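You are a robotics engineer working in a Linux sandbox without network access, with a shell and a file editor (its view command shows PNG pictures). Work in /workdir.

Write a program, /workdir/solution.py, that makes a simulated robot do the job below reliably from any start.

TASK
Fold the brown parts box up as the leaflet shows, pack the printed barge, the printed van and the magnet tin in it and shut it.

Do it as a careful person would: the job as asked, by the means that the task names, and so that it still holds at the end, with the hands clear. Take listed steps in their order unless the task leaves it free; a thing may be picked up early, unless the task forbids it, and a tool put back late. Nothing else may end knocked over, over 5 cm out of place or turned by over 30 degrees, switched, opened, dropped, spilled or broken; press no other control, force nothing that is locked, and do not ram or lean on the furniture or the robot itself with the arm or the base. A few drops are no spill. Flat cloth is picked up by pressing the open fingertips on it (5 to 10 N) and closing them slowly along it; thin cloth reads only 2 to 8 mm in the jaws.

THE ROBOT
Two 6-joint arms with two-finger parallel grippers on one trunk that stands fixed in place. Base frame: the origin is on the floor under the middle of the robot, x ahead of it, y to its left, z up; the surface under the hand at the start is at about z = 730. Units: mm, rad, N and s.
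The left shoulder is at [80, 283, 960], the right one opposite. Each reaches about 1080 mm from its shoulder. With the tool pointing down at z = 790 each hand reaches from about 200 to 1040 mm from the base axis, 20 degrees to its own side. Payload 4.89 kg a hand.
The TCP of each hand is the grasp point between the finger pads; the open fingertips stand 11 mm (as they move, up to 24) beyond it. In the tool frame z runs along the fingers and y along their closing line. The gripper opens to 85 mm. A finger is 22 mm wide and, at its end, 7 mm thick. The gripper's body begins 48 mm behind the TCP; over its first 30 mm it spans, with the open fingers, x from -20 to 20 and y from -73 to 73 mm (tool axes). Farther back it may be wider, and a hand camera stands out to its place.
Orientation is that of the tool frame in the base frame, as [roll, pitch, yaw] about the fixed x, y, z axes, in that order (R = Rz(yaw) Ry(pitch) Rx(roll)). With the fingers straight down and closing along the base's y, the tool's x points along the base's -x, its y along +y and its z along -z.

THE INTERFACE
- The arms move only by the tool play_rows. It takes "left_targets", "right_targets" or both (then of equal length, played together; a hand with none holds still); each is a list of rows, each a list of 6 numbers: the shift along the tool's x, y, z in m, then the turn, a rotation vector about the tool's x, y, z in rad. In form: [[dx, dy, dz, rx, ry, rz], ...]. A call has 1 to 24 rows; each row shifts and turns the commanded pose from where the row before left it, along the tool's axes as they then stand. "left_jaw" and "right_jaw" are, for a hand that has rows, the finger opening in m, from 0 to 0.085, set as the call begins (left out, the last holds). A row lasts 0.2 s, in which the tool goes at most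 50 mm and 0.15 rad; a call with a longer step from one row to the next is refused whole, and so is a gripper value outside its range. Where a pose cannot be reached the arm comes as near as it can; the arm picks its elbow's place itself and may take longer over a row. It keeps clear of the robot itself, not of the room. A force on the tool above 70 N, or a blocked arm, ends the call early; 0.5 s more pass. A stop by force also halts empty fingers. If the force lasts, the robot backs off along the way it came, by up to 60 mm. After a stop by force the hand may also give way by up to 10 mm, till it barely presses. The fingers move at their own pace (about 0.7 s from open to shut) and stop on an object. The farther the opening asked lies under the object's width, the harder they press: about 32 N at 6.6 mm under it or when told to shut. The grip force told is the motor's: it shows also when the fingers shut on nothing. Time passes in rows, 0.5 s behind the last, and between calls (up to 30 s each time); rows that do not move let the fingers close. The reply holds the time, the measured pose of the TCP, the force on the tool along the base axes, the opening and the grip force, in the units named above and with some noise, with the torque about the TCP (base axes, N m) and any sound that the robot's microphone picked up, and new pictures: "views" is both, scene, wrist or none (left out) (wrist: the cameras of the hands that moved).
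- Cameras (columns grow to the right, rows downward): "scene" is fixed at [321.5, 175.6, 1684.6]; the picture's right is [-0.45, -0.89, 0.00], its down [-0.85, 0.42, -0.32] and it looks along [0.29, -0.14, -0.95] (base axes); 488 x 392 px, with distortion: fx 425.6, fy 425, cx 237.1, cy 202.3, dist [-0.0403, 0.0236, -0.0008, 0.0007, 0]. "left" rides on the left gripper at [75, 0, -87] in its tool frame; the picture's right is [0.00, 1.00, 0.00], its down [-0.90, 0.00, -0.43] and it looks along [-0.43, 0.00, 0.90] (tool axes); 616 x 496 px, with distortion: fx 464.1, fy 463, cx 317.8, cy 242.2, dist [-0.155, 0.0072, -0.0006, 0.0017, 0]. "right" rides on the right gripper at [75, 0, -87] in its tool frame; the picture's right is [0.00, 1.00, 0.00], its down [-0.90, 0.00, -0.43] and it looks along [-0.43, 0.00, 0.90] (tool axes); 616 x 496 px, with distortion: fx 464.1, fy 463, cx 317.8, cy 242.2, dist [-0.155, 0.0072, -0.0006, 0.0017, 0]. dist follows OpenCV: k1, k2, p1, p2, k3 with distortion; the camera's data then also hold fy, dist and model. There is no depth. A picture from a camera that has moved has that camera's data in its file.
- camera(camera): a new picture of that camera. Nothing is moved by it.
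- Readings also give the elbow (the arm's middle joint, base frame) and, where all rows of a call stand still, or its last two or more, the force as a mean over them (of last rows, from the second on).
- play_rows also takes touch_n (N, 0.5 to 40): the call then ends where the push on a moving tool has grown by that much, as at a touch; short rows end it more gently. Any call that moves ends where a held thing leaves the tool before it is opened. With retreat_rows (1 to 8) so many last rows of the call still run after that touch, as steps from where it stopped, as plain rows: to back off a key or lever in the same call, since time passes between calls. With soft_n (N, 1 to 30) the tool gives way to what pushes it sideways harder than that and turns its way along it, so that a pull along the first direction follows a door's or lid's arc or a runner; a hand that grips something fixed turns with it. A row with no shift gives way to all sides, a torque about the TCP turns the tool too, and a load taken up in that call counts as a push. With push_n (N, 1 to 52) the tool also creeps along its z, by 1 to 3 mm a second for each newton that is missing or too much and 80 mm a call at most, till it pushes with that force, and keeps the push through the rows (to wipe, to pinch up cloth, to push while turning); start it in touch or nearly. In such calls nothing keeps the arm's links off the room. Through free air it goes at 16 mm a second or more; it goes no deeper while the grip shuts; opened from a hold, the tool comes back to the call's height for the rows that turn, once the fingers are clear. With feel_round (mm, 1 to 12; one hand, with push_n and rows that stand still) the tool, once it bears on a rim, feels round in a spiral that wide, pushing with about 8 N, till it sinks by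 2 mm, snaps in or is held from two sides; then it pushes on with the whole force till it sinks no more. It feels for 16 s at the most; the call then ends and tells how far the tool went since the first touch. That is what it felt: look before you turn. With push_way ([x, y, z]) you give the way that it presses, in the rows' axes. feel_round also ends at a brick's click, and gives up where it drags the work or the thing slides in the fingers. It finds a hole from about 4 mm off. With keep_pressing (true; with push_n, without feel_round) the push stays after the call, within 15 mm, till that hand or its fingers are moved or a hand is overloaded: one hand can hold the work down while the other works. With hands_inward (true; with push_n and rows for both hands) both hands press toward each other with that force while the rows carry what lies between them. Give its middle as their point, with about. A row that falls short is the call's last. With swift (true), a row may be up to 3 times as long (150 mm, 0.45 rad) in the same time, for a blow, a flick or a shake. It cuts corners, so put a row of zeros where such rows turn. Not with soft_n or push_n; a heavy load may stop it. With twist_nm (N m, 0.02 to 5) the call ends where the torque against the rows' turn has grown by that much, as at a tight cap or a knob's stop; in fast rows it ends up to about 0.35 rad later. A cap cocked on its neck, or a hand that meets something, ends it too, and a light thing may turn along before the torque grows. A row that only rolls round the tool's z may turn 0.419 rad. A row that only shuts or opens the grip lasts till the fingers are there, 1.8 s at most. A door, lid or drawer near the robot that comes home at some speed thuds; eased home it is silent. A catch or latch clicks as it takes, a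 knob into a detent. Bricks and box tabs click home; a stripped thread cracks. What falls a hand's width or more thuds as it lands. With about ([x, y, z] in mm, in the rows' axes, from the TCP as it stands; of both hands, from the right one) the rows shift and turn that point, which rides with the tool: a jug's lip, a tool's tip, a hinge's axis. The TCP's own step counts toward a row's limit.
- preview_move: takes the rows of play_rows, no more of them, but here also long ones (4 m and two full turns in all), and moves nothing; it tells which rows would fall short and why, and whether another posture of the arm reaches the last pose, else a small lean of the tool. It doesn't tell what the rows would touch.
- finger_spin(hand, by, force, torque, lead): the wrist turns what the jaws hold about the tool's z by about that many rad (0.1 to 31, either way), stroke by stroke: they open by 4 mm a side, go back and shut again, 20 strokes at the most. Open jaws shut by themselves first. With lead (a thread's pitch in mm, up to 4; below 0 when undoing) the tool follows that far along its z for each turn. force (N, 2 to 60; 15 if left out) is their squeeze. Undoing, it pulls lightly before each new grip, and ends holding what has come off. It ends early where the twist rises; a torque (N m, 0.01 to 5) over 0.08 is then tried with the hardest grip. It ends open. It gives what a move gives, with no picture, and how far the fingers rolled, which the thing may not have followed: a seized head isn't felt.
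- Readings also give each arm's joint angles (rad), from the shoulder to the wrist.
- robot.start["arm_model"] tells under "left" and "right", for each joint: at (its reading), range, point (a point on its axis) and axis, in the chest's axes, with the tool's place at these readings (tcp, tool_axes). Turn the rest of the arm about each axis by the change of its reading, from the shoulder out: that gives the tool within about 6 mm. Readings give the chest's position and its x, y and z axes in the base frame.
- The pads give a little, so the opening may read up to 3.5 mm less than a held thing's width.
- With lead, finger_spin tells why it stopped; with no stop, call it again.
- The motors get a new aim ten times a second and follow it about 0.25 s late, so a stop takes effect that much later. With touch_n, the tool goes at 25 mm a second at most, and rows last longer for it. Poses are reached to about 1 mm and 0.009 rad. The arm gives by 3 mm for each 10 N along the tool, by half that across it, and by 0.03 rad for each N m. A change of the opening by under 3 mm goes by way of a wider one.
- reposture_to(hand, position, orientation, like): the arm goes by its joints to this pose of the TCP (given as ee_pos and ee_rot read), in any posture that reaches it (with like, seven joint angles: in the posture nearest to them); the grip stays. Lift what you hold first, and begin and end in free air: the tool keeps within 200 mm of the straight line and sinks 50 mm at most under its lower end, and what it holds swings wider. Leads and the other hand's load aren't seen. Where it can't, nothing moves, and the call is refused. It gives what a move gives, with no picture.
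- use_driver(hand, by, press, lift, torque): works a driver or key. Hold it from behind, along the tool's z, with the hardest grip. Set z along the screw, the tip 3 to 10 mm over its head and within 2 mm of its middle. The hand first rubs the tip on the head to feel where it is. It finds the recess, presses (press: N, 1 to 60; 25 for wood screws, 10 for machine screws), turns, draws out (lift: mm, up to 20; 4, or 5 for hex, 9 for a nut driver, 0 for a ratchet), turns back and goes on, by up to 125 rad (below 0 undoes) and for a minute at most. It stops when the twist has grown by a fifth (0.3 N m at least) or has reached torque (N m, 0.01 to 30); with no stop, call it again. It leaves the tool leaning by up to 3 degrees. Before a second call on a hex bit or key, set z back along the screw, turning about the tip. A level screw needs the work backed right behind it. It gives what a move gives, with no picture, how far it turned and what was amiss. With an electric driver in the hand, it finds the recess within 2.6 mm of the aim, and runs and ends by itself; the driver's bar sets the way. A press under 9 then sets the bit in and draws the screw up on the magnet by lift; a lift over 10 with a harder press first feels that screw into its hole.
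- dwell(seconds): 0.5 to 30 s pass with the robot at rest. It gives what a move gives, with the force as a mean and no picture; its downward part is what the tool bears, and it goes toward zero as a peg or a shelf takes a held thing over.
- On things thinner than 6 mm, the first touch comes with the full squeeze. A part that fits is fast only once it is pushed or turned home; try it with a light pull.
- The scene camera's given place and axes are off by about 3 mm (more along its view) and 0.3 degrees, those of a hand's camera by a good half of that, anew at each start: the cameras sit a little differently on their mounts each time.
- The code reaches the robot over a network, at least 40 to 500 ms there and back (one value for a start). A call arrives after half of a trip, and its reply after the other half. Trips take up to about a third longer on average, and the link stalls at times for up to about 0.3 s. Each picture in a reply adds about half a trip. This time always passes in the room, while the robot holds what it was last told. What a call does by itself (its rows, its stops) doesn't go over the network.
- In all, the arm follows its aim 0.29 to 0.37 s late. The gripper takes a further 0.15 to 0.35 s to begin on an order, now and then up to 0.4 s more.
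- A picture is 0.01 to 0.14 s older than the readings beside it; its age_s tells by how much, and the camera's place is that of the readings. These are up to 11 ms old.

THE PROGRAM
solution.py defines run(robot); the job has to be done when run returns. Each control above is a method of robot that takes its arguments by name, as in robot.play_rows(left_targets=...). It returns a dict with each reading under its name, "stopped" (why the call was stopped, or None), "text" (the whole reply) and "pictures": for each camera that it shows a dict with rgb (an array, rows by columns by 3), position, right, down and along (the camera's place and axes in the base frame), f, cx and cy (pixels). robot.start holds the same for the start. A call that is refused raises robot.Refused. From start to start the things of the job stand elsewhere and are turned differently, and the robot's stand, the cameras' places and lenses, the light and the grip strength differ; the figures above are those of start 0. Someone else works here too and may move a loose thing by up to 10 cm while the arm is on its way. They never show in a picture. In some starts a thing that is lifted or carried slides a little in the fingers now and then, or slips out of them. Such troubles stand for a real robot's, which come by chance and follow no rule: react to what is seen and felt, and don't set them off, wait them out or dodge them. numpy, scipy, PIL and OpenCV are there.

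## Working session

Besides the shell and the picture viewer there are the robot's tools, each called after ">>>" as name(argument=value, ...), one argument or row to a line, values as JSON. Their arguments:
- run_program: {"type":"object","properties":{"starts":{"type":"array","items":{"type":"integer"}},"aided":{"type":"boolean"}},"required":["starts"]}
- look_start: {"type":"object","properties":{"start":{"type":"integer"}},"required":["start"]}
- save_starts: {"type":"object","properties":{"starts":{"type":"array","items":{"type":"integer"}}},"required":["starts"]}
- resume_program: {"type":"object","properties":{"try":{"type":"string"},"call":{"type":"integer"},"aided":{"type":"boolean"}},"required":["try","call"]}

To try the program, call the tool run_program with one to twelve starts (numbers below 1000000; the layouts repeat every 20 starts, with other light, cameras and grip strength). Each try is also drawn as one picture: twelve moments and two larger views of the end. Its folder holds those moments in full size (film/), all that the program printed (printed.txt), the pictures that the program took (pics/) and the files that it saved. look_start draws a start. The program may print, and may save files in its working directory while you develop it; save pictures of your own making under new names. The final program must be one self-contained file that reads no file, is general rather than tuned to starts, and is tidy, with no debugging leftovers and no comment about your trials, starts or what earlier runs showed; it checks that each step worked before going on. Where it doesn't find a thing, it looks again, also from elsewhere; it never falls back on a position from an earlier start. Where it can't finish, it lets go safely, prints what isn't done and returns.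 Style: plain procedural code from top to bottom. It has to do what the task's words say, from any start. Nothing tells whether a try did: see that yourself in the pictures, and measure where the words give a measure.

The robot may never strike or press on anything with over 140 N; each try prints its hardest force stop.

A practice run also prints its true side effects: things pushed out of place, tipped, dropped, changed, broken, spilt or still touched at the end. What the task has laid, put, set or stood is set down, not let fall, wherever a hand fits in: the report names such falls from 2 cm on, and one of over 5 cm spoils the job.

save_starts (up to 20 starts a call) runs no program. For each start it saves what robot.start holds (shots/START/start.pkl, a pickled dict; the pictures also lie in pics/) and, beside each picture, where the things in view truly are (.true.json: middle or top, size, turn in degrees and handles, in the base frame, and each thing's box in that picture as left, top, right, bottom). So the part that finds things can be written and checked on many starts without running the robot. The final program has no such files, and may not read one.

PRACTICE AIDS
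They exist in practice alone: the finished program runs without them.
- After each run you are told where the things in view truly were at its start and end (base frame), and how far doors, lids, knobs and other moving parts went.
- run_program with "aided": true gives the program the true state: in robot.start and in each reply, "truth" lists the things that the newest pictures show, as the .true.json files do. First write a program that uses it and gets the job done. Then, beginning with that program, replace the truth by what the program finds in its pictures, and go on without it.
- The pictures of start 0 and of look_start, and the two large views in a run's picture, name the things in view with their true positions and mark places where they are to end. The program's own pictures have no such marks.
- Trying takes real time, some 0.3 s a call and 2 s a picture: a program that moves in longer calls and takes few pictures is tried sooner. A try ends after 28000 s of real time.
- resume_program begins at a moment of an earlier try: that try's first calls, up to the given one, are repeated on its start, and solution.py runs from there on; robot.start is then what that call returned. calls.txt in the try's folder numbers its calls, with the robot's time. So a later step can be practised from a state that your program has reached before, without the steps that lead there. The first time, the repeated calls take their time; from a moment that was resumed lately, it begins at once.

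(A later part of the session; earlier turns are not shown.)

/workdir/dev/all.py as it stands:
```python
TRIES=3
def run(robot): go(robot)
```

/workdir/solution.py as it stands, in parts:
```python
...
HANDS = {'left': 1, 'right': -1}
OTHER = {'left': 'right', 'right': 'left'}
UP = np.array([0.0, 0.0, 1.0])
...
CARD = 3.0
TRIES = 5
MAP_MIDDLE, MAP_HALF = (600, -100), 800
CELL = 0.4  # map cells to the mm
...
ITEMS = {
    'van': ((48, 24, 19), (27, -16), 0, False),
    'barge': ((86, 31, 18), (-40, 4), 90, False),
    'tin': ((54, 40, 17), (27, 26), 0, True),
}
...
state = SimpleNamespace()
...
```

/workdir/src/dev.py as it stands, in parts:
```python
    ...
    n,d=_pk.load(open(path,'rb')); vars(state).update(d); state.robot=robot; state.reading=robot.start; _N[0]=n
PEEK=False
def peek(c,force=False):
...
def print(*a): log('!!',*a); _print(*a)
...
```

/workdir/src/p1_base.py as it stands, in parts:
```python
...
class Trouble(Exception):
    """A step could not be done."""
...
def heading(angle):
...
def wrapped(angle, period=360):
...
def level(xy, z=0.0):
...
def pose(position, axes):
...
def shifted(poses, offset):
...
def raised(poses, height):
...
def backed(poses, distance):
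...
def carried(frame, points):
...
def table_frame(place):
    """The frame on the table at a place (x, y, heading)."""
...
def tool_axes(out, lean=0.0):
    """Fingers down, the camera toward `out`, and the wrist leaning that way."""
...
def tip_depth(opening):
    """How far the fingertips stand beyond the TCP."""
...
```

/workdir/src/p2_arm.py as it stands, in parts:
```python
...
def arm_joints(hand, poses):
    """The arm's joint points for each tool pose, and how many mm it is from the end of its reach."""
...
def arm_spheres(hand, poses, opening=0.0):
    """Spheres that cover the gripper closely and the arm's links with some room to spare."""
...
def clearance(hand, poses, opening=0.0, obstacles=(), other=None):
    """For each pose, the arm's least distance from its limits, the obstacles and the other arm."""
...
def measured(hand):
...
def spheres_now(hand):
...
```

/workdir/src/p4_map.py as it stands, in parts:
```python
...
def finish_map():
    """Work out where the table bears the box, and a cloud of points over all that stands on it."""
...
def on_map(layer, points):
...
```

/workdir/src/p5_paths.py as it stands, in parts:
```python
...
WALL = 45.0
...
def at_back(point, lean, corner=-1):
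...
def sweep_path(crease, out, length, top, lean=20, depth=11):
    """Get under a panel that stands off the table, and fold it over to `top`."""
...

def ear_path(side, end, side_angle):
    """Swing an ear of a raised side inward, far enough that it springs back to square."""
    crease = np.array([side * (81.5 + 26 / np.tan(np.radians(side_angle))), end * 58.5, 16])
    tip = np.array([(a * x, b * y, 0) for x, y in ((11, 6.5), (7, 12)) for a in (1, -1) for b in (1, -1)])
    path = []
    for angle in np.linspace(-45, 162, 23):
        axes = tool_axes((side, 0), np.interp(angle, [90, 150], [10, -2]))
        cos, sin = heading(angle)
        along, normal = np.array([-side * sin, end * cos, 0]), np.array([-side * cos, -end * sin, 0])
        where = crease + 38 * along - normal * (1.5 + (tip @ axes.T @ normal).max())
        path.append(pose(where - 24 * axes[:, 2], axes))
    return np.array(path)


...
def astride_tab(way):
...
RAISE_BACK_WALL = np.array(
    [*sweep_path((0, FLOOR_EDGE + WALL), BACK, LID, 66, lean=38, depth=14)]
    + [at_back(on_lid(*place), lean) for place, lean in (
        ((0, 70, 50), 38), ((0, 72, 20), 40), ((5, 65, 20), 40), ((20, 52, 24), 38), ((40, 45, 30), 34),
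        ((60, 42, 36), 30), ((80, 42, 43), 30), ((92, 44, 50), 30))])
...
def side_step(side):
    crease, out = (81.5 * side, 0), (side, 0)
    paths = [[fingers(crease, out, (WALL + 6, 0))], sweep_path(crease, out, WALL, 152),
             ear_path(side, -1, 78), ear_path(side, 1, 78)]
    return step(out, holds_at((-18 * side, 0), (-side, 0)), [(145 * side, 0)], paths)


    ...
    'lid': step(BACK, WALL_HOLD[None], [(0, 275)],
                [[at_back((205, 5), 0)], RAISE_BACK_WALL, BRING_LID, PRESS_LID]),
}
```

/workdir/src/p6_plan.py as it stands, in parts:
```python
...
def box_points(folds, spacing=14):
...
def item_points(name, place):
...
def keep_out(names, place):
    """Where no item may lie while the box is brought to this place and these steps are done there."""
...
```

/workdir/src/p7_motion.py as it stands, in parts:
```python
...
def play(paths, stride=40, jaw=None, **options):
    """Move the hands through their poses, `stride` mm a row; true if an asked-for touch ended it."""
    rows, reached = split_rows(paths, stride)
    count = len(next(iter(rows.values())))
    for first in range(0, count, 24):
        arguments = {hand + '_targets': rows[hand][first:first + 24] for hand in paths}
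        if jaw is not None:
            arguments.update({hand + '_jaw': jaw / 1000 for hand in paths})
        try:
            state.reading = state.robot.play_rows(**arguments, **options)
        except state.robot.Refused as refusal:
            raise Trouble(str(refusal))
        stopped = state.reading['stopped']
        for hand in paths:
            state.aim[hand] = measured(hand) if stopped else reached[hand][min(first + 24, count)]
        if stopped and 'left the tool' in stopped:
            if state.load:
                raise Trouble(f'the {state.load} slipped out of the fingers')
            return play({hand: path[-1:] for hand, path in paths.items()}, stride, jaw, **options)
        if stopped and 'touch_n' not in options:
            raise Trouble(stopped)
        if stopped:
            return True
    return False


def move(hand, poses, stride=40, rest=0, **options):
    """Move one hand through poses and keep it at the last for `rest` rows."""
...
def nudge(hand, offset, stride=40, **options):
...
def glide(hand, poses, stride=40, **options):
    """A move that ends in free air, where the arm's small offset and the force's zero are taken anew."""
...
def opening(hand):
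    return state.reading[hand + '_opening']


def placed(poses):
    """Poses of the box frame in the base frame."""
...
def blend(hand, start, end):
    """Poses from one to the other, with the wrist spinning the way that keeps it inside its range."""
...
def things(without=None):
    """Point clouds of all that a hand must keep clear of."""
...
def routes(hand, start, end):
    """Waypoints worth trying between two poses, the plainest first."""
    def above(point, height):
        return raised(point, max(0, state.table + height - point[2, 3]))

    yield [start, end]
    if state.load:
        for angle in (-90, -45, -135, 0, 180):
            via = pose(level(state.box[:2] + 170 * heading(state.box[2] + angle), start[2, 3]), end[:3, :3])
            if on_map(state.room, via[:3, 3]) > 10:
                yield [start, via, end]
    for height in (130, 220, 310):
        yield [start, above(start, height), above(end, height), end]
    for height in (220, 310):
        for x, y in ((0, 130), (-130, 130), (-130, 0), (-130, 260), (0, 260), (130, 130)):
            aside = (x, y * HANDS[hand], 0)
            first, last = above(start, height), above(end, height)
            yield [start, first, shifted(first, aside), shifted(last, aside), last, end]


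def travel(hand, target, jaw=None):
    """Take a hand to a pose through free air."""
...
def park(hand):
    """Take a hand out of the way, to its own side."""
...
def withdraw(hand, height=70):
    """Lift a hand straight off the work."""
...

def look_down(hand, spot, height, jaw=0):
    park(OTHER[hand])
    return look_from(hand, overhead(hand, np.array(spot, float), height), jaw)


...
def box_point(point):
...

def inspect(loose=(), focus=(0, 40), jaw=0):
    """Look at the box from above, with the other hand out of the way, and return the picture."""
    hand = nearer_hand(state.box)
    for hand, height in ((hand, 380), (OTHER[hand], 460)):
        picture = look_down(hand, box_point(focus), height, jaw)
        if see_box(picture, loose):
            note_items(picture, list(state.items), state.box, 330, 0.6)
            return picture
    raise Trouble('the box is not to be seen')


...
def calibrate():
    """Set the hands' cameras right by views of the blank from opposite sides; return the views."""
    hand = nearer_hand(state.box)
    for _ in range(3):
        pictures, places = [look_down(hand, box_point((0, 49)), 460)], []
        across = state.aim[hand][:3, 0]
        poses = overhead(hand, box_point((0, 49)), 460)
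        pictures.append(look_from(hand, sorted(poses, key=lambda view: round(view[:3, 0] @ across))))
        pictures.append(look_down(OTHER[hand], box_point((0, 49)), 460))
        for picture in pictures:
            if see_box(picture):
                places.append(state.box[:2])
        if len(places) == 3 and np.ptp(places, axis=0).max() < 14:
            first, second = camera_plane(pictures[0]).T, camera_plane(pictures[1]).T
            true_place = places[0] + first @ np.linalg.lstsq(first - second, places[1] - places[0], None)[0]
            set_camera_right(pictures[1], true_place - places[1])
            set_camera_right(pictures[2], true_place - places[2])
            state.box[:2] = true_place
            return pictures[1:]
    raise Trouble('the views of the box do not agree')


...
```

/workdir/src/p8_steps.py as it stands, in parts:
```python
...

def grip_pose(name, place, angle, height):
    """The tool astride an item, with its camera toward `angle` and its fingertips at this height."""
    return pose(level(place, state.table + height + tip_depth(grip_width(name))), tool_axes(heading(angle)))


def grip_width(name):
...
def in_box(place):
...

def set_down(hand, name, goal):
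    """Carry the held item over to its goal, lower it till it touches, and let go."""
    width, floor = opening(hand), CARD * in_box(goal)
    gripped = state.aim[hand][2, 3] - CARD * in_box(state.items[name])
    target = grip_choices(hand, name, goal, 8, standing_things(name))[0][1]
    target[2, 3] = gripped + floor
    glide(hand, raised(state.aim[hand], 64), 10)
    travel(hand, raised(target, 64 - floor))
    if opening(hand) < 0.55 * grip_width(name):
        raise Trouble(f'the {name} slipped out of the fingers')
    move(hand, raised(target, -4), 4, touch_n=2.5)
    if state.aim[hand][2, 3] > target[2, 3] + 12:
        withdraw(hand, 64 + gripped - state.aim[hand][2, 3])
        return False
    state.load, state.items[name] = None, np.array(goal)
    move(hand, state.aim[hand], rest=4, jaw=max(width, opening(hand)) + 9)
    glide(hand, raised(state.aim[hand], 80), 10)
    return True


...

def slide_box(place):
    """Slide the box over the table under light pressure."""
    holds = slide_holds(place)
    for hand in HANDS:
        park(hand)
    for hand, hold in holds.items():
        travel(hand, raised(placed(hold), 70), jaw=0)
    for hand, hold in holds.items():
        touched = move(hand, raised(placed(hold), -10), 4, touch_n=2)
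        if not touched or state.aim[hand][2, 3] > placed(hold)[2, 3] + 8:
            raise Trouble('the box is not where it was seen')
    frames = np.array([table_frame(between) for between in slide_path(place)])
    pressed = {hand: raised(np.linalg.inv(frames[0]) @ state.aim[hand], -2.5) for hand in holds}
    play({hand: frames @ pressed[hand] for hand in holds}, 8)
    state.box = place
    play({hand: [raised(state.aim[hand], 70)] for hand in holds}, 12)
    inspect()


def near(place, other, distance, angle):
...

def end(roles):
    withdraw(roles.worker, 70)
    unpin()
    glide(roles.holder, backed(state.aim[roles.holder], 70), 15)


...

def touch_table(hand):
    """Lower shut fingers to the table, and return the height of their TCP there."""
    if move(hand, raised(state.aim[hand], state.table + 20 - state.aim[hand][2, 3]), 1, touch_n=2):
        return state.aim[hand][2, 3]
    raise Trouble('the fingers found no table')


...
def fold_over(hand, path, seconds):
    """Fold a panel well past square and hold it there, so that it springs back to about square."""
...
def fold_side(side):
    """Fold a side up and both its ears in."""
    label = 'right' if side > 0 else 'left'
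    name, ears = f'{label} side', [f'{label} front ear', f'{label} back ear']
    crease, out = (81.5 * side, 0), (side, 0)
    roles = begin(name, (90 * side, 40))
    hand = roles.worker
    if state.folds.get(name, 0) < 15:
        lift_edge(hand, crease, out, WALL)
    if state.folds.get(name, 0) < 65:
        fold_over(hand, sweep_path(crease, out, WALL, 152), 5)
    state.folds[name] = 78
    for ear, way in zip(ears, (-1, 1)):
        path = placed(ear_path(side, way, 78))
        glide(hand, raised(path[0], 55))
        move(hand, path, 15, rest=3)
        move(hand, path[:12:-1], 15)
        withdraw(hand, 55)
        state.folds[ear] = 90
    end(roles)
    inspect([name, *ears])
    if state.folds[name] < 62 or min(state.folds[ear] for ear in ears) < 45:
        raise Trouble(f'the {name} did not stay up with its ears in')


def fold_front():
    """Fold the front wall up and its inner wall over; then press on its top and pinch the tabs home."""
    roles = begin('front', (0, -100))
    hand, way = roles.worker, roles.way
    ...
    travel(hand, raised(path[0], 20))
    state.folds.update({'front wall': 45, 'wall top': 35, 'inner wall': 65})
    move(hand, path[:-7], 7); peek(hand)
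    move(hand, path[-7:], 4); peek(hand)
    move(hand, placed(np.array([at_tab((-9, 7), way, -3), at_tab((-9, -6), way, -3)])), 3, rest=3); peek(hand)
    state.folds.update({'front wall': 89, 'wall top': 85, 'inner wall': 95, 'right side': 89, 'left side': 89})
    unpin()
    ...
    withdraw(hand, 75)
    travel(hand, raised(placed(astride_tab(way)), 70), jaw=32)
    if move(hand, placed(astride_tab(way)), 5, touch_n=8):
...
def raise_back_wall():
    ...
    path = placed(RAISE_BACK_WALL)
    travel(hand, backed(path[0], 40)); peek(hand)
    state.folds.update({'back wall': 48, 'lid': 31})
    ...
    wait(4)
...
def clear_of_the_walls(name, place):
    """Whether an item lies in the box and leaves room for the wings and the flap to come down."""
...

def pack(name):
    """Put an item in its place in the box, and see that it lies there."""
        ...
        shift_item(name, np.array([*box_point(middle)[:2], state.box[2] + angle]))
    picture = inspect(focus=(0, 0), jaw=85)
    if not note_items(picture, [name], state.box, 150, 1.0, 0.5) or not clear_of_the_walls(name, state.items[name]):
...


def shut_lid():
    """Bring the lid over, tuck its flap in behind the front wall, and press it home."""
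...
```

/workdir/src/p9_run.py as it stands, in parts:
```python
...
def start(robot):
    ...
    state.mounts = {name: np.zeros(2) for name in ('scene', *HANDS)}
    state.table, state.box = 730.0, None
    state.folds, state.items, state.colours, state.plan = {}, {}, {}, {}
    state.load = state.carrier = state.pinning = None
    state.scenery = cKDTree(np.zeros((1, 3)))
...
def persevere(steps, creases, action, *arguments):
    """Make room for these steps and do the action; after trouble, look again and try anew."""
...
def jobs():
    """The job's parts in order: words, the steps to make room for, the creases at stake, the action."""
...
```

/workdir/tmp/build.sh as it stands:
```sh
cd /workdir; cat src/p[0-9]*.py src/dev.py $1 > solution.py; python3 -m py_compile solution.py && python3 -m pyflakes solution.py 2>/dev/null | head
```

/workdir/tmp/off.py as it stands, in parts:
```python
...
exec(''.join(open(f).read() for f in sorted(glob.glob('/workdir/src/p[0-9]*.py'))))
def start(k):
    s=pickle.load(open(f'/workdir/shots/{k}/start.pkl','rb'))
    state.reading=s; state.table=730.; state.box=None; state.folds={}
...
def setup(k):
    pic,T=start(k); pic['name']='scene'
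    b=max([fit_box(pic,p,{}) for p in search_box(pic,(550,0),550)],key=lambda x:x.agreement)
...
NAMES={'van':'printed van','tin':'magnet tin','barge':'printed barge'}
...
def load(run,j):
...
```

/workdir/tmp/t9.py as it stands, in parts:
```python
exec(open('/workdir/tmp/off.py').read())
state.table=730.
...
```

View /workdir/tmp/a.png

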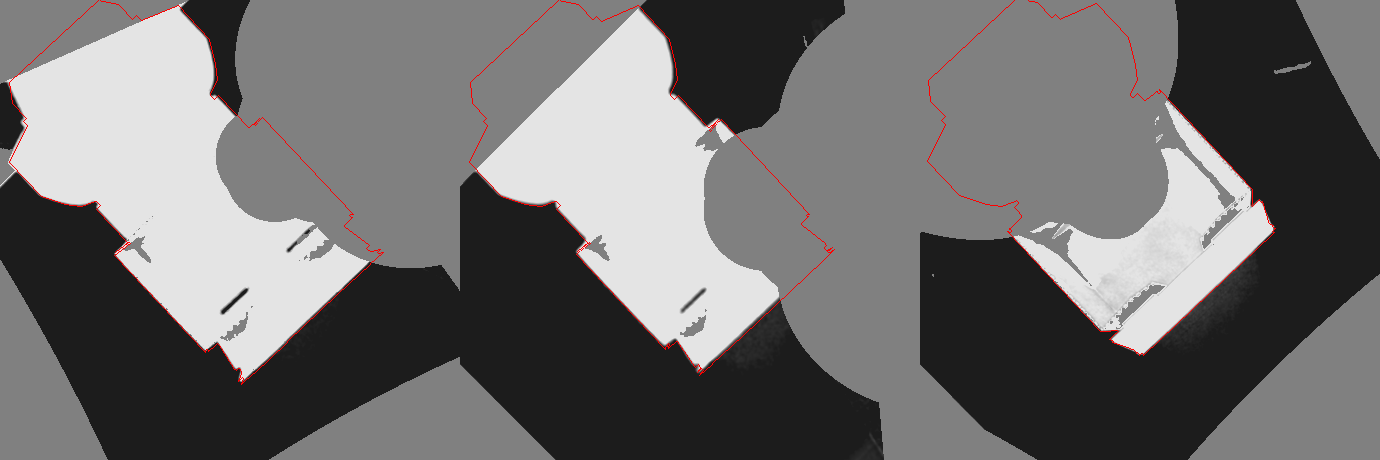

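```bash
cd /workdir && python3 - <<'E'
p='src/p7_motion.py'; s=open(p).read()
s=s.replace("def look_down(hand, spot, height, jaw=0):","def look_down(hand, spot, height):").replace("float), height), jaw)","float), height), 85)")
s=s.replace("focus=(0, 40), jaw=0):","focus=(0, 40)):").replace("box_point(focus), height, jaw)","box_point(focus), height)")
s=s.replace("round(view[:3, 0] @ across))))","round(view[:3, 0] @ across)), 85))")
s=s.replace("""        stopped = state.reading['stopped']
""","""        stopped = state.reading['stopped']
        state.clicks += sum(line.count('click') for line in state.reading['text'].splitlines() if 'heard' in line)
""")
open(p,'w').write(s)
p='src/p9_run.py'; s=open(p).read()
s=s.replace("state.table, state.box = 730.0, None","state.table, state.box, state.clicks = 730.0, None, 0")
open(p,'w').write(s)
p='src/p5_paths.py'; s=open(p).read()
s=s.replace("def ear_path(side, end, side_angle):","def ear_path(side, end):").replace("side * (81.5 + 26 / np.tan(np.radians(side_angle)))","side * 84.5")
s=s.replace("np.linspace(-45, 162, 23)","np.linspace(-60, 162, 25)")
s=s.replace("""sweep_path(crease, out, WALL, 152),
             ear_path(side, -1, 78), ear_path(side, 1, 78)]""","""sweep_path(crease, out, WALL, 160),
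             ear_path(side, -1), ear_path(side, 1)]""")
open(p,'w').write(s)
p='src/p8_steps.py'; s=open(p).read()
s=s.replace("inspect(focus=(0, 0), jaw=85)","inspect(focus=(0, 0))")
a=s.index("    if state.folds.get(name, 0) < 65:"); b=s.index("def fold_front")
s=s[:a]+'''    if state.folds.get(name, 0) < 70:
        fold_over(hand, sweep_path(crease, out, WALL, 160), 8)
    state.folds[name] = 87; peek(hand)
    for ear, way in zip(ears, (-1, 1)):
        path = placed(ear_path(side, way))
        glide(hand, raised(path[0], 55))
        move(hand, path, 15, rest=3)
        move(hand, path[:14:-1], 15)
        withdraw(hand, 55)
        state.folds[ear] = 90
    peek(hand)
    path = placed(sweep_path(crease, out, WALL, 100)[5:])
    travel(hand, raised(path[0], 10))
    move(hand, path, 5, touch_n=6); peek(hand)
    move(hand, path[3], 10)
    end(roles)
    inspect([name, *ears])
    if state.folds[name] < 70 or min(state.folds[ear] for ear in ears) < 45:
        raise Trouble(f'the {name} did not stay up with its ears in')


'''+s[b:]
s=s.replace('''    """Fold a side up and both its ears in."""''','''    """Fold a side up and both its ears in; that pushes the side back, so set it upright again."""''')
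s=s.replace('''    state.folds.update({'front wall': 45, 'wall top': 35, 'inner wall': 65})
''','''    state.folds.update({'front wall': 48, 'wall top': 25, 'inner wall': 60})
    state.clicks = 0
''')
a=s.index("    travel(hand, raised(placed(astride_tab(way)), 70), jaw=32)"); b=s.index("    end(roles)\n    inspect(['front wall'")
s=s[:a]+'''    if state.clicks < 2:
        pinch_tab(hand, way)
'''+s[b:]
s=s.replace('''def fold_front():''','''def pinch_tab(hand, way):
    """Pinch the inner wall against the front wall, till its tabs are heard to click into their slots."""
    travel(hand, raised(placed(astride_tab(way)), 70), jaw=32)
    if move(hand, placed(astride_tab(way)), 5, touch_n=8):
        raise Trouble('the jaws do not go over the front wall')
    for _ in range(3):
        for width in (14, 0, 22) if state.clicks < 2 else ():
            move(hand, state.aim[hand], rest=5, jaw=width)


def fold_front():''')
s=s.replace("    move(hand, path[-7:], 4); peek(hand)\n","    move(hand, path[-7:-4], 4); peek(hand)\n    move(hand, path[-4:], 4); peek(hand)\n")
open(p,'w').write(s)
E
cat > tmp/mock.py <<'E'
# kinematic mock: python3 tmp/mock.py A B
exec(open('/workdir/tmp/off.py').read().replace('def start(k)','def start0(k)').replace('pic,T=start(k)','pic,T=start0(k)'))
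import traceback
def peek(*a): pass
class Mock:
    class Refused(Exception): pass
    def __init__(s,st): s.start=st; s.t=0; s.n=0; s.op={h:85. for h in HANDS}; state.reading=st; s.P={h:measured(h) for h in HANDS}; s.worst={}
    def rd(s,stopped=None):
        r={'stopped':stopped,'text':'','clock':s.t}; s.n+=1
        for h in HANDS: r.update({h+'_ee_pos':s.P[h][:3,3].copy(),h+'_ee_rot':Rotation.from_matrix(s.P[h][:3,:3]).as_euler('xyz'),h+'_force':np.zeros(3),h+'_opening':s.op[h]})
        return r
    def dwell(s,seconds): s.t+=seconds; return s.rd()
    def play_rows(s,**k):
        fr=sys._getframe(1); names=[]
        while fr: names.append(fr.f_code.co_name); fr=fr.f_back
        names=[n for n in names if n not in('play','move','nudge','glide')]; stopped=None
        for h in HANDS:
            if h+'_targets' not in k: continue
            if h+'_jaw' in k:
                assert 0<=k[h+'_jaw']<=0.085; s.op[h]=k[h+'_jaw']*1000
                if names[0]=='pick' and s.op[h]==0: s.op[h]=grip_width(CUR[0])
            path=[]
            for r in k[h+'_targets']:
                assert np.linalg.norm(r[:3])<=0.05 and np.linalg.norm(r[3:])<=0.15
                s.P[h]=s.P[h]@pose(np.array(r[:3])*1000,Rotation.from_rotvec(r[3:]).as_matrix()); path.append(s.P[h])
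            if 'push_n' in k: s.P[h]=raised(s.P[h],-8)
            o=OTHER[h]; c=clearance(h,np.array(path),s.op[h],[state.scenery],arm_spheres(o,s.P[o][None],s.op[o])).min()
            key=names[0]+'<'+names[1]
            if c<-3 and len(k[h+'_targets']) and not (names[0]=='slide_box' and 'right_targets' in k and 'left_targets' in k): s.worst[key]=min(s.worst.get(key,0),round(c))
            n=len(path)
            if 'touch_n' in k and names[0] in('touch_table','slide_box','set_down'):
                stopped='touch'; s.P[h]=raised(s.P[h],{'touch_table':4,'slide_box':8,'set_down':4}[names[0]])
        s.t+=n*0.2+0.8; TIME[names[0]]=TIME.get(names[0],0)+n*0.2+0.8
        return s.rd(stopped)
CUR=[None]; TIME={}
_pick=pick
def pick(name,goal): CUR[0]=name; return _pick(name,goal)
take_picture=lambda name:{'name':name}
see_box=lambda *a:True
note_items=lambda p,names,*a:set(names)
force=lambda *a:50
top_view=top_view
_lid=lid_is_down
def lid_is_down():
    try: _lid()
    except KeyError: pass
    return True
_mr=best_place
def best_place(n):
    r=_mr(n)
    if np.any(r!=state.box): EV.append('slide%s'%np.round(r-state.box))
    return r
_si=shift_item
def shift_item(n,g):
    if not in_box(g): EV.append(n)
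    _si(n,g)
if __name__=='__main__':
  for k in range(int(sys.argv[1]),int(sys.argv[2])):
    st=pickle.load(open(f'/workdir/shots/{k}/start.pkl','rb')); m=Mock(st); start(m); EV=[]; t0=time.time()
    pic,T=setup(k); state.items={n:np.array([*T[x]['centre'][:2],T[x]['yaw']]) for n,x in NAMES.items() if x in T}
    for name in state.items:
        spot = np.int32((state.items[name][:2] - MAP_MIDDLE + MAP_HALF) * CELL)
        state.bare |= cv2.circle(np.zeros(state.bare.shape, np.uint8), spot, int(45 * CELL), 1, -1) > 0
    finish_map(); TRIES=1; res='ok'
    try:
        for h in HANDS: glide(h,raised(state.aim[h],max(0,1050-state.aim[h][2,3])),jaw=0); park(h)
        for j in jobs()[1:]:
            if j[3] is pack and j[4] not in state.items: continue
            persevere(*j[1:])
        for h in HANDS: park(h)
    except Trouble as e: res='FAIL %s: %s'%(j[0],traceback.format_exc().split('\n')[-9:-1:2])
    print(k,res,'%ds %d calls'%(m.t,m.n),EV,m.worst,'%.0fs'%(time.time()-t0),flush=True)
  print({k:round(v/(int(sys.argv[2])-int(sys.argv[1]))) for k,v in TIME.items()})
E
(OMP_NUM_THREADS=1 python3 tmp/mock.py 0 10 > tmp/m0.txt 2>&1 & OMP_NUM_THREADS=1 python3 tmp/mock.py 10 20 > tmp/m1.txt 2>&1; wait); cat tmp/m0.txt tmp/m1.txt | cut -c1-420
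```

```text
Traceback (most recent call last):
  File "/workdir/tmp/mock.py", line 66, in <module>
    for h in HANDS: glide(h,raised(state.aim[h],max(0,1050-state.aim[h][2,3])),jaw=0); park(h)
                    ~~~~~^^^^^^^^^^^^^^^^^^^^^^^^^^^^^^^^^^^^^^^^^^^^^^^^^^^^^^^^^^^^
  File "<string>", line 818, in glide
  File "<string>", line 809, in move
  File "<string>", line 788, in play
  File "/workdir/tmp/mock.py", line 28, in play_rows
    key=names[0]+'<'+names[1]
                     ~~~~~^^^
IndexError: list index out of range
Traceback (most recent call last):
  File "/workdir/tmp/mock.py", line 66, in <module>
    for h in HANDS: glide(h,raised(state.aim[h],max(0,1050-state.aim[h][2,3])),jaw=0); park(h)
                    ~~~~~^^^^^^^^^^^^^^^^^^^^^^^^^^^^^^^^^^^^^^^^^^^^^^^^^^^^^^^^^^^^
  File "<string>", line 818, in glide
  File "<string>", line 809, in move
  File "<string>", line 788, in play
  File "/workdir/tmp/mock.py", line 28, in play_rows
    key=names[0]+'<'+names[1]
                     ~~~~~^^^
IndexError: list index out of range
```

```bash
cd /workdir && sed -i "s/names\[0\]+'<'+names\[1\]/'<'.join(names[:2])/" tmp/mock.py && echo 'cd /workdir; (OMP_NUM_THREADS=1 python3 tmp/mock.py 0 10 > tmp/m0.txt 2>&1 & OMP_NUM_THREADS=1 python3 tmp/mock.py 10 20 > tmp/m1.txt 2>&1; wait); cat tmp/m0.txt tmp/m1.txt | cut -c1-420' > tmp/mock.sh && sh tmp/mock.sh
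```

```text
0 ok 930s 301 calls ['barge', 'slide[ 0.  0. 20.]'] {} 9s
1 ok 846s 277 calls ['slide[-75. -45.   0.]'] {} 3s
2 ok 891s 286 calls ['slide[-75.  75. -60.]'] {} 16s
3 ok 934s 301 calls ['slide[-60. -75.   0.]', 'slide[-15. 105.  40.]'] {} 9s
4 ok 891s 287 calls ['slide[45. 60.  0.]', 'slide[-75. -45.   0.]'] {} 5s
5 ok 897s 286 calls ['slide[-45.   0.   0.]'] {'travel<raise_back_wall': -8, 'raise_back_wall<persevere': -5} 4s
6 ok 834s 274 calls [] {'withdraw<end': -14, 'travel<look_from': -12} 3s
7 ok 890s 290 calls ['slide[30. 15. 20.]', 'slide[-30.   0.   0.]'] {} 31s
8 ok 869s 281 calls ['slide[15. 15.  0.]', 'slide[-60. -30.   0.]'] {} 5s
9 ok 898s 291 calls ['slide[-75. -15.   0.]', 'slide[15. 30.  0.]'] {} 4s
{'<module>': 3, 'travel': 367, 'pick': 22, 'set_down': 37, 'pin': 32, 'lift_edge': 29, 'touch_table': 23, 'push_and_lift': 44, 'fold_over': 56, 'withdraw': 42, 'fold_side': 60, 'unpin': 14, 'end': 14, 'fold_front': 18, 'pinch_tab': 22, 'slide_box': 17, 'raise_back_wall': 31, 'shut_lid': 28}
10 ok 901s 289 calls ['slide[ 15. -90.   0.]'] {} 7s
11 ok 914s 291 calls ['slide[-15. -15.   0.]', 'slide[-45. -30.   0.]'] {'travel<pick': -21, 'pick<pick': -18, 'set_down<shift_item': -14} 3s
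12 ok 882s 285 calls ['slide[  0. -15.   0.]', 'slide[-75. -30.   0.]'] {} 4s
13 ok 931s 302 calls ['slide[ 30. -60.   0.]', 'tin', 'slide[-60.   0.  20.]'] {} 5s
14 ok 878s 286 calls ['slide[-15. -15.   0.]', 'slide[-165.   30.    0.]'] {'travel<raise_back_wall': -7, 'raise_back_wall<persevere': -4, 'travel<pick': -88, 'pick<pick': -85, 'set_down<shift_item': -81, 'travel<set_down': -62} 4s
15 ok 1000s 316 calls ['slide[90. 75. 20.]', 'barge', 'slide[ -45. -105.    0.]'] {'fold_side<persevere': -9} 38s
16 ok 937s 305 calls ['slide[15. 60. 40.]', 'barge', 'slide[-45. -15.   0.]'] {'withdraw<end': -11, 'travel<look_from': -10, 'travel<pick': -13, 'pick<pick': -10, 'set_down<shift_item': -6} 53s
17 ok 937s 303 calls ['slide[30. 45. 20.]', 'van', 'slide[-30. -30.   0.]'] {'withdraw<end': -7, 'travel<look_from': -6} 30s
18 ok 877s 285 calls ['slide[  0. 105.  40.]'] {'travel<pick': -60, 'pick<pick': -58, 'set_down<shift_item': -54, 'travel<set_down': -19} 5s
fold_side: there is no room to put the barge aside
19 FAIL fold the right side and its ears: ['Traceback (most recent call last):', '    persevere(*j[1:])', '  File "<string>", line 1562, in persevere', '  File "<string>", line 1223, in free_spot'] 11s 4 calls ['slide[-75.  15.   0.]'] {} 16s
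{'<module>': 3, 'travel': 347, 'pin': 29, 'lift_edge': 26, 'touch_table': 20, 'push_and_lift': 39, 'fold_over': 50, 'withdraw': 38, 'fold_side': 54, 'unpin': 13, 'end': 13, 'fold_front': 17, 'pinch_tab': 19, 'slide_box': 20, 'raise_back_wall': 28, 'pick': 22, 'set_down': 37, 'shut_lid': 25}
```

```bash
cd /workdir && python3 - <<'E'
s=open('tmp/mock.py').read()
s=s.replace("s.worst[key]=min(s.worst.get(key,0),round(c))","s.worst[key]=min(s.worst.get(key,(0,)),(round(c),why(h,np.array(path),s.op[h],arm_spheres(o,s.P[o][None],s.op[o]))))")
s=s.replace("class Mock:","""def why(h,path,op,other):
    C,R,sp=arm_spheres(h,path,op); a=arm_joints(h,path)
    bar=np.linalg.norm(np.maximum(C[...,[0,2]]-[160,800],0),axis=-1)-R; sc=state.scenery.query(C)[0]-R-4
    ot=(np.linalg.norm(C[:,:,None]-other[0][0],axis=-1)-R[:,None]-other[1]).min(2)
    v={'reach':sp.min(),'bar':bar.min(),'scen':sc.min(),'arm':ot.min()}; k=min(v,key=v.get)
    ex={'reach':'spin%.0f'%abs(a.spin).max(),'bar':bar.min(0).argmin(),'scen':sc.min(0).argmin(),'arm':ot.min(0).argmin()}[k]
    return f'{h[0]} {k} {ex} at {np.round(path[-1][:3,3])} {CUR[0]}'
class Mock:""")
s=s.replace("for k in range(int(sys.argv[1]),int(sys.argv[2])):","for k in KS:").replace("(int(sys.argv[2])-int(sys.argv[1]))","len(KS)").replace("if __name__=='__main__':","KS=eval(sys.argv[1])\nif __name__=='__main__':")
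open('tmp/mock.py','w').write(s)
E
echo 'cd /workdir; (OMP_NUM_THREADS=1 python3 tmp/mock.py "${1:-range(0,20,2)}" > tmp/m0.txt 2>&1 & OMP_NUM_THREADS=1 python3 tmp/mock.py "${2:-range(1,20,2)}" > tmp/m1.txt 2>&1; wait); cat tmp/m0.txt tmp/m1.txt | grep -v "^{" | sort -n | cut -c1-420' > tmp/mock.sh; sh tmp/mock.sh '[5,6,11,14,18]' '[15,17]'; python3 - <<'E'
from PIL import Image
W=Image.new('RGB',(488*3,392*2))
for i,k in enumerate((11,14,16,18,19,15)): W.paste(Image.open(f'/workdir/shots/{k}/pics/000_scene.png'),(488*(i%3),392*(i//3)))
W.save('/workdir/tmp/a.png')
E
```

```text
5 ok 897s 286 calls ['slide[-45.   0.   0.]'] {'travel<raise_back_wall': (-8, 'l reach spin162 at [802. 109. 798.] None'), 'raise_back_wall<persevere': (-5, 'l reach spin163 at [717.  94. 834.] None')} 4s
6 ok 834s 274 calls [] {'withdraw<end': (-14, 'r reach spin138 at [775.  48. 909.] tin'), 'travel<look_from': (-12, 'r reach spin133 at [697.  24. 975.] tin')} 4s
11 ok 914s 291 calls ['slide[-15. -15.   0.]', 'slide[-45. -30.   0.]'] {'travel<pick': (-21, 'r reach spin57 at [ 927. -118.  864.] tin'), 'pick<pick': (-18, 'r reach spin57 at [ 927. -118.  814.] tin'), 'set_down<shift_item': (-14, 'r reach spin57 at [ 927. -118.  818.] tin')} 4s
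14 ok 878s 286 calls ['slide[-15. -15.   0.]', 'slide[-165.   30.    0.]'] {'travel<raise_back_wall': (-7, 'l reach spin152 at [779.  30. 798.] tin'), 'raise_back_wall<persevere': (-4, 'l reach spin153 at [696.   6. 834.] tin'), 'travel<pick': (-88, 'r reach spin50 at [1000. -129.  868.] van'), 'pick<pick': (-85, 'r reach spin50 at [1000. -129.  818.] van'), 'set_down<shift_item': (-81, 'r reach spin50 at [1000. -129
15 ok 1000s 316 calls ['slide[90. 75. 20.]', 'barge', 'slide[ -45. -105.    0.]'] {'fold_side<persevere': (-9, 'l arm 15 at [ 283. -265.  825.] barge')} 33s
17 ok 937s 303 calls ['slide[30. 45. 20.]', 'van', 'slide[-30. -30.   0.]'] {'withdraw<end': (-7, 'r reach spin137 at [720. 113. 909.] van'), 'travel<look_from': (-6, 'r reach spin132 at [637.  91. 984.] van')} 37s
18 ok 877s 285 calls ['slide[  0. 105.  40.]'] {'travel<pick': (-60, 'l reach spin29 at [940.  43. 864.] tin'), 'pick<pick': (-58, 'l reach spin29 at [940.  43. 814.] tin'), 'set_down<shift_item': (-54, 'l reach spin29 at [940.  43. 818.] tin'), 'travel<set_down': (-19, 'l reach spin87 at [568. 133. 818.] tin')} 5s
```

View /workdir/tmp/a.png

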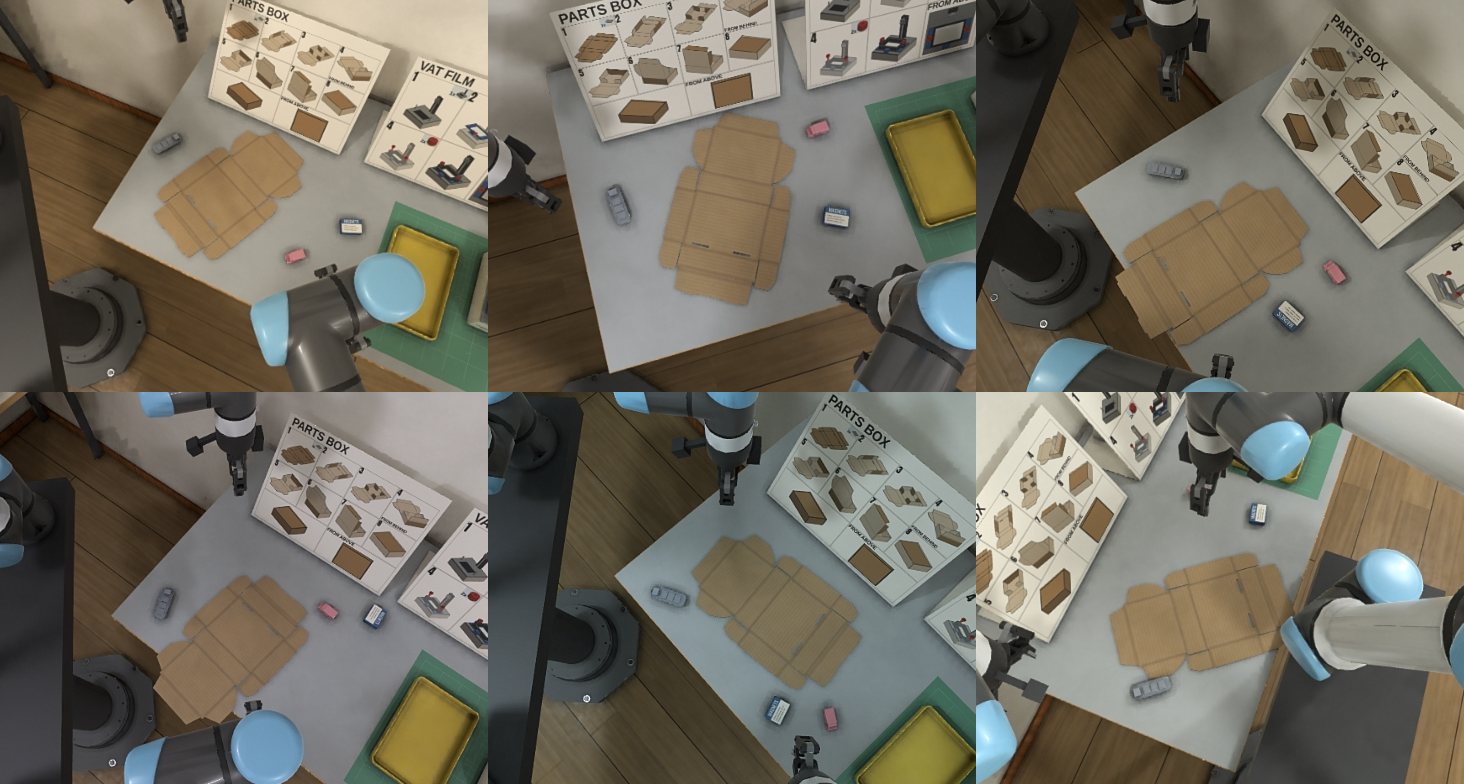

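```bash
cd /workdir && python3 - <<'E'
p='src/p8_steps.py'; s=open(p).read()
a=s.index("def grip_pose"); b=s.index("def slide_box")
s=s[:a]+'''def grips(name, upright):
    """Ways to hold an item, in its own frame: the pose, the width in the jaws, and how awkward it is.

    For packing only the upright grip will do; leaning ones reach farther.
    """
    (length, width, _), _, _, lengthwise = ITEMS[name]
    leans = [(0, 0)] if upright else list(product((0, 12, -12, 24, -24, 34, -34), (0, 12, -12)))
    for turn in (0, 90, 180, 270):
        across, other_way = (length, not lengthwise) if turn % 180 else (width, lengthwise)
        for lean, roll in leans if across < 60 and not (upright and other_way) else ():
            axes = tool_axes(heading(turn), lean) @ Rotation.from_euler('x', roll, degrees=True).as_matrix()
            height = 3 + 11 * abs(axes[2, 0]) + (across / 2 + 11) * abs(axes[2, 1])
            tip = UP * 10 + axes[:, 2] * (height - 10) / axes[2, 2]
            yield pose(tip - axes[:, 2] * tip_depth(across), axes), across, other_way + abs(lean) / 8 + abs(roll) / 2


def in_box(place):
    return bool(np.all(abs(carried(np.linalg.inv(table_frame(state.box)), level(place))[:2]) < (80, 58)))


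def item_frame(place):
    return raised(table_frame(place), CARD * in_box(place))


def standing_things(without):
    """What a hand that grips or sets down an item must miss: all but the box's low parts."""
    card = box_points(state.folds)
    points = [carried(table_frame(state.box), card[card[:, 2] > 30])]
    points += [item_points(name, place) for name, place in state.items.items() if name != without]
    return [state.scenery, cKDTree(np.concatenate(points))]


def plan_carry(name, origin, goal, upright):
    """The best hand and grip to take an item from one place to another, and the room that they leave."""
    obstacles, options = standing_things(name), []
    for hand, (grip, width, awkward), turn in product(HANDS, grips(name, upright), (0, 180)):
        poses = np.array([item_frame(origin) @ grip, item_frame(goal + (0, 0, turn)) @ grip])
        room = min(clearance(hand, [end, backed(end, rise)], width + spare, obstacles).min()
                   for end, rise, spare in zip(poses, (110, 70), (8 if in_box(origin) else 20, 8)))
        spin = abs(arm_joints(hand, poses).spin).sum()
        options.append((min(room, 5) - awkward - spin / 100 + HANDS[hand] * origin[1] / 300,
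                        SimpleNamespace(room=room, hand=hand, grip=grip, width=width, goal=goal + (0, 0, turn))))
    return max(options, key=lambda option: option[0])[1]


def pick(name, goal):
    """Look at an item closely and grip it; return the plan for carrying it to its goal."""
    for _ in range(4):
        expected = state.items[name]
        carry = plan_carry(name, expected, goal, in_box(goal))
        if carry.room < -12:
            raise Trouble(f'the {name} cannot be gripped where it lies')
        hand, width = carry.hand, carry.width
        park(OTHER[hand])
        travel(hand, backed(item_frame(expected) @ carry.grip, 110), jaw=85)
        if not note_items(take_picture(hand), [name], expected, 170, 1.0, 0.5):
            raise Trouble(f'the {name} is not where it was seen')
        place = state.items[name]
        place[2] = expected[2] + wrapped(place[2] - expected[2], 180)
        if near(place, expected, 15, 20):
            break
    grip = item_frame(place) @ carry.grip
    glide(hand, backed(grip, 60), 20, jaw=width + (12 if in_box(place) else 22))
    if move(hand, grip, 5, touch_n=5):
        nudge(hand, UP)
        if state.aim[hand][2, 3] > grip[2, 3] + 7:
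            withdraw(hand)
            raise Trouble(f'the fingers landed on something beside the {name}')
    move(hand, state.aim[hand], rest=5, jaw=0)
    if not 0.55 * width < opening(hand) < width + 5:
        move(hand, state.aim[hand], rest=4, jaw=min(85, width + 22))
        withdraw(hand)
        raise Trouble(f'the fingers missed the {name}')
    state.load, state.carrier = name, hand
    state.packed.discard(name)
    glide(hand, raised(backed(state.aim[hand], 30), 36), 10)
    return carry


def set_down(name, carry, goal):
    """Carry the held item over to a place and lower it till it touches; let go if it is down."""
    hand, target = carry.hand, item_frame(goal) @ carry.grip
    travel(hand, raised(target, 64))
    if opening(hand) < 0.55 * carry.width:
        raise Trouble(f'the {name} slipped out of the fingers')
    move(hand, raised(target, -4), 4, touch_n=2.5)
    if state.aim[hand][2, 3] > target[2, 3] + 12:
        glide(hand, raised(target, 64), 10)
        return False
    state.load, state.items[name] = None, goal
    move(hand, state.aim[hand], rest=4, jaw=opening(hand) + 9)
    glide(hand, raised(state.aim[hand], 80), 10)
    return True


def shift_item(name, goal):
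    """Move an item to a place; where something is in the way there, put it back."""
    carry = pick(name, goal)
    if not set_down(name, carry, carry.goal):
        set_down(name, carry, state.items[name])
        raise Trouble(f'the {name} met something on its way down')


def free_spot(name, zone):
    """The nearest roomy and handy place for an item outside the zone that the box needs."""
    here = state.items[name]
    spots = here[:2] + np.mgrid[-600:601:15, -600:601:15].reshape(2, -1).T
    others = cKDTree([place[:2] for other, place in state.items.items() if other != name])
    card = cKDTree(carried(table_frame(state.box), box_points(state.folds))[:, :2])
    room = np.min([zone.query(spots)[0] - 25, card.query(spots)[0] - 25, others.query(spots)[0] - 45,
                   on_map(state.room, spots)], axis=0) - ITEMS[name][0][0] / 2
    cost = np.linalg.norm(spots - here[:2], axis=1) + 8 * np.maximum(30 - room, 0)
    for index in sorted(np.flatnonzero(room > 0), key=cost.__getitem__):
        place = np.array([*spots[index], here[2]])
        if plan_carry(name, place, place, True).room > 4:
            return place
    raise Trouble(f'there is no room to put the {name} aside')


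'''+s[b:]
a=s.index("def pack(name)"); b=s.index("def shut_lid")
s=s[:a]+'''def place_in_box(name):
    """An item's own place in the box, or the roomiest other one if something lies there."""
    _, middle, angle, _ = ITEMS[name]
    others = [item_points(other, place)[:, :2] for other, place in state.items.items() if other != name]
    others = cKDTree(np.concatenate(others))
    options = []
    for *middle, angle in [(*middle, angle), *product(range(-55, 56, 5), range(-30, 36, 5), (0, 90))]:
        place = np.array([*box_point(middle)[:2], state.box[2] + angle])
        gap = others.query(item_points(name, place)[:, :2])[0].min()
        if gap > 6 and clear_of_the_walls(name, place):
            if not options and middle == list(ITEMS[name][1]):
                return place
            options.append((min(gap, plan_carry(name, place, place, True).room + 14), place))
    if not options:
        raise Trouble(f'there is no room for the {name} in the box')
    return max(options, key=lambda option: option[0])[1]


def pack(name):
    """Put an item in its place in the box, and see that it lies there."""
    if name not in state.packed or not clear_of_the_walls(name, state.items[name]):
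        here = state.items[name]
        if not in_box(here) and plan_carry(name, here, here, True).room < 0:
            shift_item(name, free_spot(name, keep_out(['lid'], state.box)))
        shift_item(name, place_in_box(name))
        state.packed.add(name)
    picture = inspect(focus=(0, 0))
    if not note_items(picture, [name], state.box, 150, 1.0, 0.5) or not clear_of_the_walls(name, state.items[name]):
        raise Trouble(f'the {name} is not in its place')


'''+s[b:]
open(p,'w').write(s)
p='src/p9_run.py'; s=open(p).read()
s=s.replace("    state.load = state.carrier","    state.packed = set()\n    state.load = state.carrier")
open(p,'w').write(s)
p='src/p5_paths.py'; s=open(p).read()
s=s.replace("ear_path(side, -1), ear_path(side, 1)]","ear_path(side, -1), ear_path(side, 1), [raised(ear_path(side, end)[0], 55) for end in (-1, 1)]]")
s=s.replace("[[at_back((205, 5), 0)], RAISE_BACK_WALL,","[[at_back((205, 5), 0)], [backed(RAISE_BACK_WALL[0], 30)], RAISE_BACK_WALL,")
open(p,'w').write(s)
s=open('tmp/mock.py').read()
s=s.replace("s.op[h]=grip_width(CUR[0])","s.op[h]=sys._getframe(3).f_locals['width']")
s=s.replace("if not in_box(g): EV.append(n)","if not in_box(g): EV.append('%s%s'%(n,np.round(g-state.items[n])[:2]))")
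open('tmp/mock.py','w').write(s)
E
sed -i 's/backed(path\[0\], 40)); peek/backed(path[0], 30)); peek/' src/p8_steps.py; sh tmp/mock.sh
```

```text
0 ok 936s 303 calls ['barge[-105.  -90.]', 'slide[ 0.  0. 20.]'] {} 15s
fold_front: the left hand has no free way
1 ok 846s 277 calls ['slide[-75. -45.   0.]'] {} 5s
2 ok 891s 286 calls ['slide[-75.  75. -60.]'] {} 29s
3 ok 934s 301 calls ['slide[-60. -75.   0.]', 'slide[-15. 105.  40.]'] {} 16s
4 ok 890s 287 calls ['slide[45. 60.  0.]', 'slide[-75. -45.   0.]'] {} 12s
5 ok 895s 286 calls ['slide[-60.   0.   0.]'] {} 4s
6 ok 838s 275 calls [] {'withdraw<end': (-14, 'r reach spin138 at [775.  48. 909.] tin'), 'travel<look_from': (-12, 'r reach spin133 at [697.  24. 975.] tin')} 7s
7 ok 890s 290 calls ['slide[30. 15. 20.]', 'slide[-30.   0.   0.]'] {} 59s
8 ok 869s 281 calls ['slide[15. 15.  0.]', 'slide[-60. -30.   0.]'] {} 9s
9 ok 906s 293 calls ['slide[-75. -15.   0.]', 'slide[15. 30.  0.]'] {} 9s
10 ok 913s 292 calls ['slide[ 15. -90.   0.]'] {} 13s
11 ok 933s 299 calls ['slide[-15. -15.   0.]', 'slide[-60. -15.   0.]', 'tin[-30.   0.]'] {} 9s
12 ok 882s 285 calls ['slide[  0. -15.   0.]', 'slide[-75. -30.   0.]'] {} 7s
13 ok 931s 302 calls ['slide[ 30. -60.   0.]', 'tin[ 30. -60.]', 'slide[-60.   0.  20.]'] {} 14s
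14 ok 921s 300 calls ['slide[-15. -15.   0.]', 'slide[-105.  -30.   20.]', 'van[-90. -30.]'] {} 16s
15 FAIL fold and lock the front wall: ['  File "/workdir/tmp/mock.py", line 77, in <module>', '    ~~~~~~~~~^^^^^^^^', '  File "<string>", line 1412, in fold_front', '  File "<string>", line 900, in travel'] 417s 130 calls ['slide[ 90. 105.  20.]', 'barge[ 150. -330.]'] {} 76s
16 ok 947s 312 calls ['slide[15. 60. 40.]', 'barge[-75. -60.]', 'slide[-45. -15.   0.]', 'van[-15. -15.]'] {'withdraw<end': (-11, 'r reach spin146 at [714. 113. 909.] barge'), 'travel<look_from': (-10, 'r reach spin140 at [638.  74. 981.] barge')} 101s
17 ok 936s 302 calls ['slide[30. 45. 20.]', 'van[ 30. -45.]', 'slide[-30. -30.   0.]'] {'withdraw<end': (-7, 'r reach spin137 at [720. 113. 909.] van'), 'travel<look_from': (-6, 'r reach spin132 at [637.  91. 984.] van')} 69s
18 ok 916s 298 calls ['slide[  0. 105.  40.]', 'tin[-75.   0.]'] {} 10s
19 ok 953s 304 calls ['slide[-75.  15.   0.]', 'barge[ 465. -210.]'] {} 42s
```

```bash
cd /workdir && cat src/p[0-9]*.py | sed -n '1408,1413p'; cat > tmp/t10.py <<'E'
import sys; sys.argv=['x','[]']; __name__='x'
exec(open('/workdir/tmp/mock.py').read())
_tr=travel
def travel(hand,target,jaw=None):
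    try: _tr(hand,target,jaw)
    except Trouble:
        B=np.linalg.inv(table_frame(state.box)); print(state.box,hand,'from',(B@state.aim[hand])[:3,3],'to',(B@target)[:3,3],'other',(B@state.aim[OTHER[hand]])[:3,[0,2,3]].T, 'spins',arm_joints(hand,np.array([state.aim[hand],target])).spin)
        for route in routes(hand,state.aim[hand],target):
            path=np.concatenate([state.aim[hand][None]]+[blend(hand,a,b) for a,b in zip(route,route[1:]) if not np.allclose(a,b)])
            r=clearance(hand,path,32,things(),spheres_now(OTHER[hand])); print(np.round(r[[0,r.argmin(),-1]]),r.argmin(),len(r),why(hand,path,32,spheres_now(OTHER[hand]))[:12])
        raise
src=open('/workdir/tmp/mock.py').read(); KS=[15]
exec('if 1:'+src[src.index("__main__':")+10:])
E
python3 tmp/t10.py | cut -c1-250 | head -24
```

```text
    move(hand, placed(np.array([at_tab((-9, 7), way, -3), at_tab((-9, -6), way, -3)])), 3, rest=3); peek(hand)
    state.folds.update({'front wall': 89, 'wall top': 85, 'inner wall': 95, 'right side': 89, 'left side': 89})
    unpin()
    withdraw(roles.holder, 60)
    pin(roles.holder, placed(wall_top_hold(roles.holder, way, table_frame(state.box))[0]), 30)
    wait(2); peek(hand)
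[ 427.  -249.   327.9] left from [ -0.   42.  108.8] to [-99.6 -58.  137.7] other [[  0.   -1.    0.1]
 [  0.   -0.1  -1. ]
 [ 36.  -41.3  17.9]] spins [ 82.7 -26.7]
[ 6. -6.  8.] 20 28 l arm 4 at [
[ 6. -8.  8.] 21 29 l arm 4 at [
[  6. -15.   8.] 25 35 l arm 11 at 
[  6. -30.   8.] 34 39 l arm 9 at [
[ 6. -8.  8.] 39 43 l arm 11 at 
[ 6. -8.  8.] 44 48 l arm 11 at 
[  6. -29.   8.] 35 43 l arm 12 at 
[ 6. -8.  8.] 52 56 l arm 11 at 
[ 6. -8.  8.] 48 52 l arm 11 at 
[ 6. -8.  8.] 43 47 l arm 11 at 
[  6. -30.   8.] 42 47 l arm 9 at [
[  6. -30.   8.] 47 52 l arm 9 at [
[  6. -49.   8.] 37 47 l arm 12 at 
[  6. -30.   8.] 55 60 l arm 9 at [
[  6. -30.   8.] 51 56 l arm 9 at [
[  6. -30.   8.] 46 51 l arm 9 at [
fold_front: the left hand has no free way
15 FAIL fold and lock the front wall: ['  File "<string>", line 1591, in persevere', '  File "<string>", line 922, in pin', '    try: _tr(hand,target,jaw)', '  File "<string>", line 900, in travel'] 417s 130 calls ['slide[ 90. 105.  20.]', 'barge[ 15
{'<module>': 3, 'travel': 167, 'pick': 10, 'set_down': 9, 'slide_box': 18, 'pin': 11, 'lift_edge': 14, 'touch_table': 10, 'push_and_lift': 19, 'fold_over': 27, 'withdraw': 21, 'fold_side': 60, 'unpin': 5, 'end': 5, 'fold_front': 16, 'let_go': 6}
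```

```bash
cd /workdir && python3 - <<'E'
p='src/p7_motion.py'; s=open(p).read()
a=s.index("    for height in (220, 310):\n        for x, y in"); b=s.index("def travel")
s=s[:a]+'''    yield [start, backed(start, 60), backed(end, 80), end]
    for height, (x, y) in product((220, 310), ((0, 130), (-130, 130), (-130, 0), (-130, 260), (0, 260), (130, 130))):
        aside = (x, y * HANDS[hand], 0)
        first, last = above(start, height), above(end, height)
        yield [start, first, shifted(first, aside), shifted(last, aside), last, end]
        yield [start, shifted(first, aside), shifted(last, aside), backed(end, 80), end]


'''+s[b:]
open(p,'w').write(s)
p='src/dev.py'; s=open(p).read()
s=s.replace("PEEK=False","PEEK=True")
open(p,'w').write(s)
E
sh tmp/mock.sh '[15]' '[19]'; sh tmp/build.sh dev/all.py
```

```text
15 ok 1003s 318 calls ['slide[ 90. 105.  20.]', 'barge[ 150. -330.]', 'slide[ -45. -135.    0.]'] {} 47s
19 ok 955s 304 calls ['slide[-75.  15.   0.]', 'barge[ 465. -210.]'] {} 23s
```

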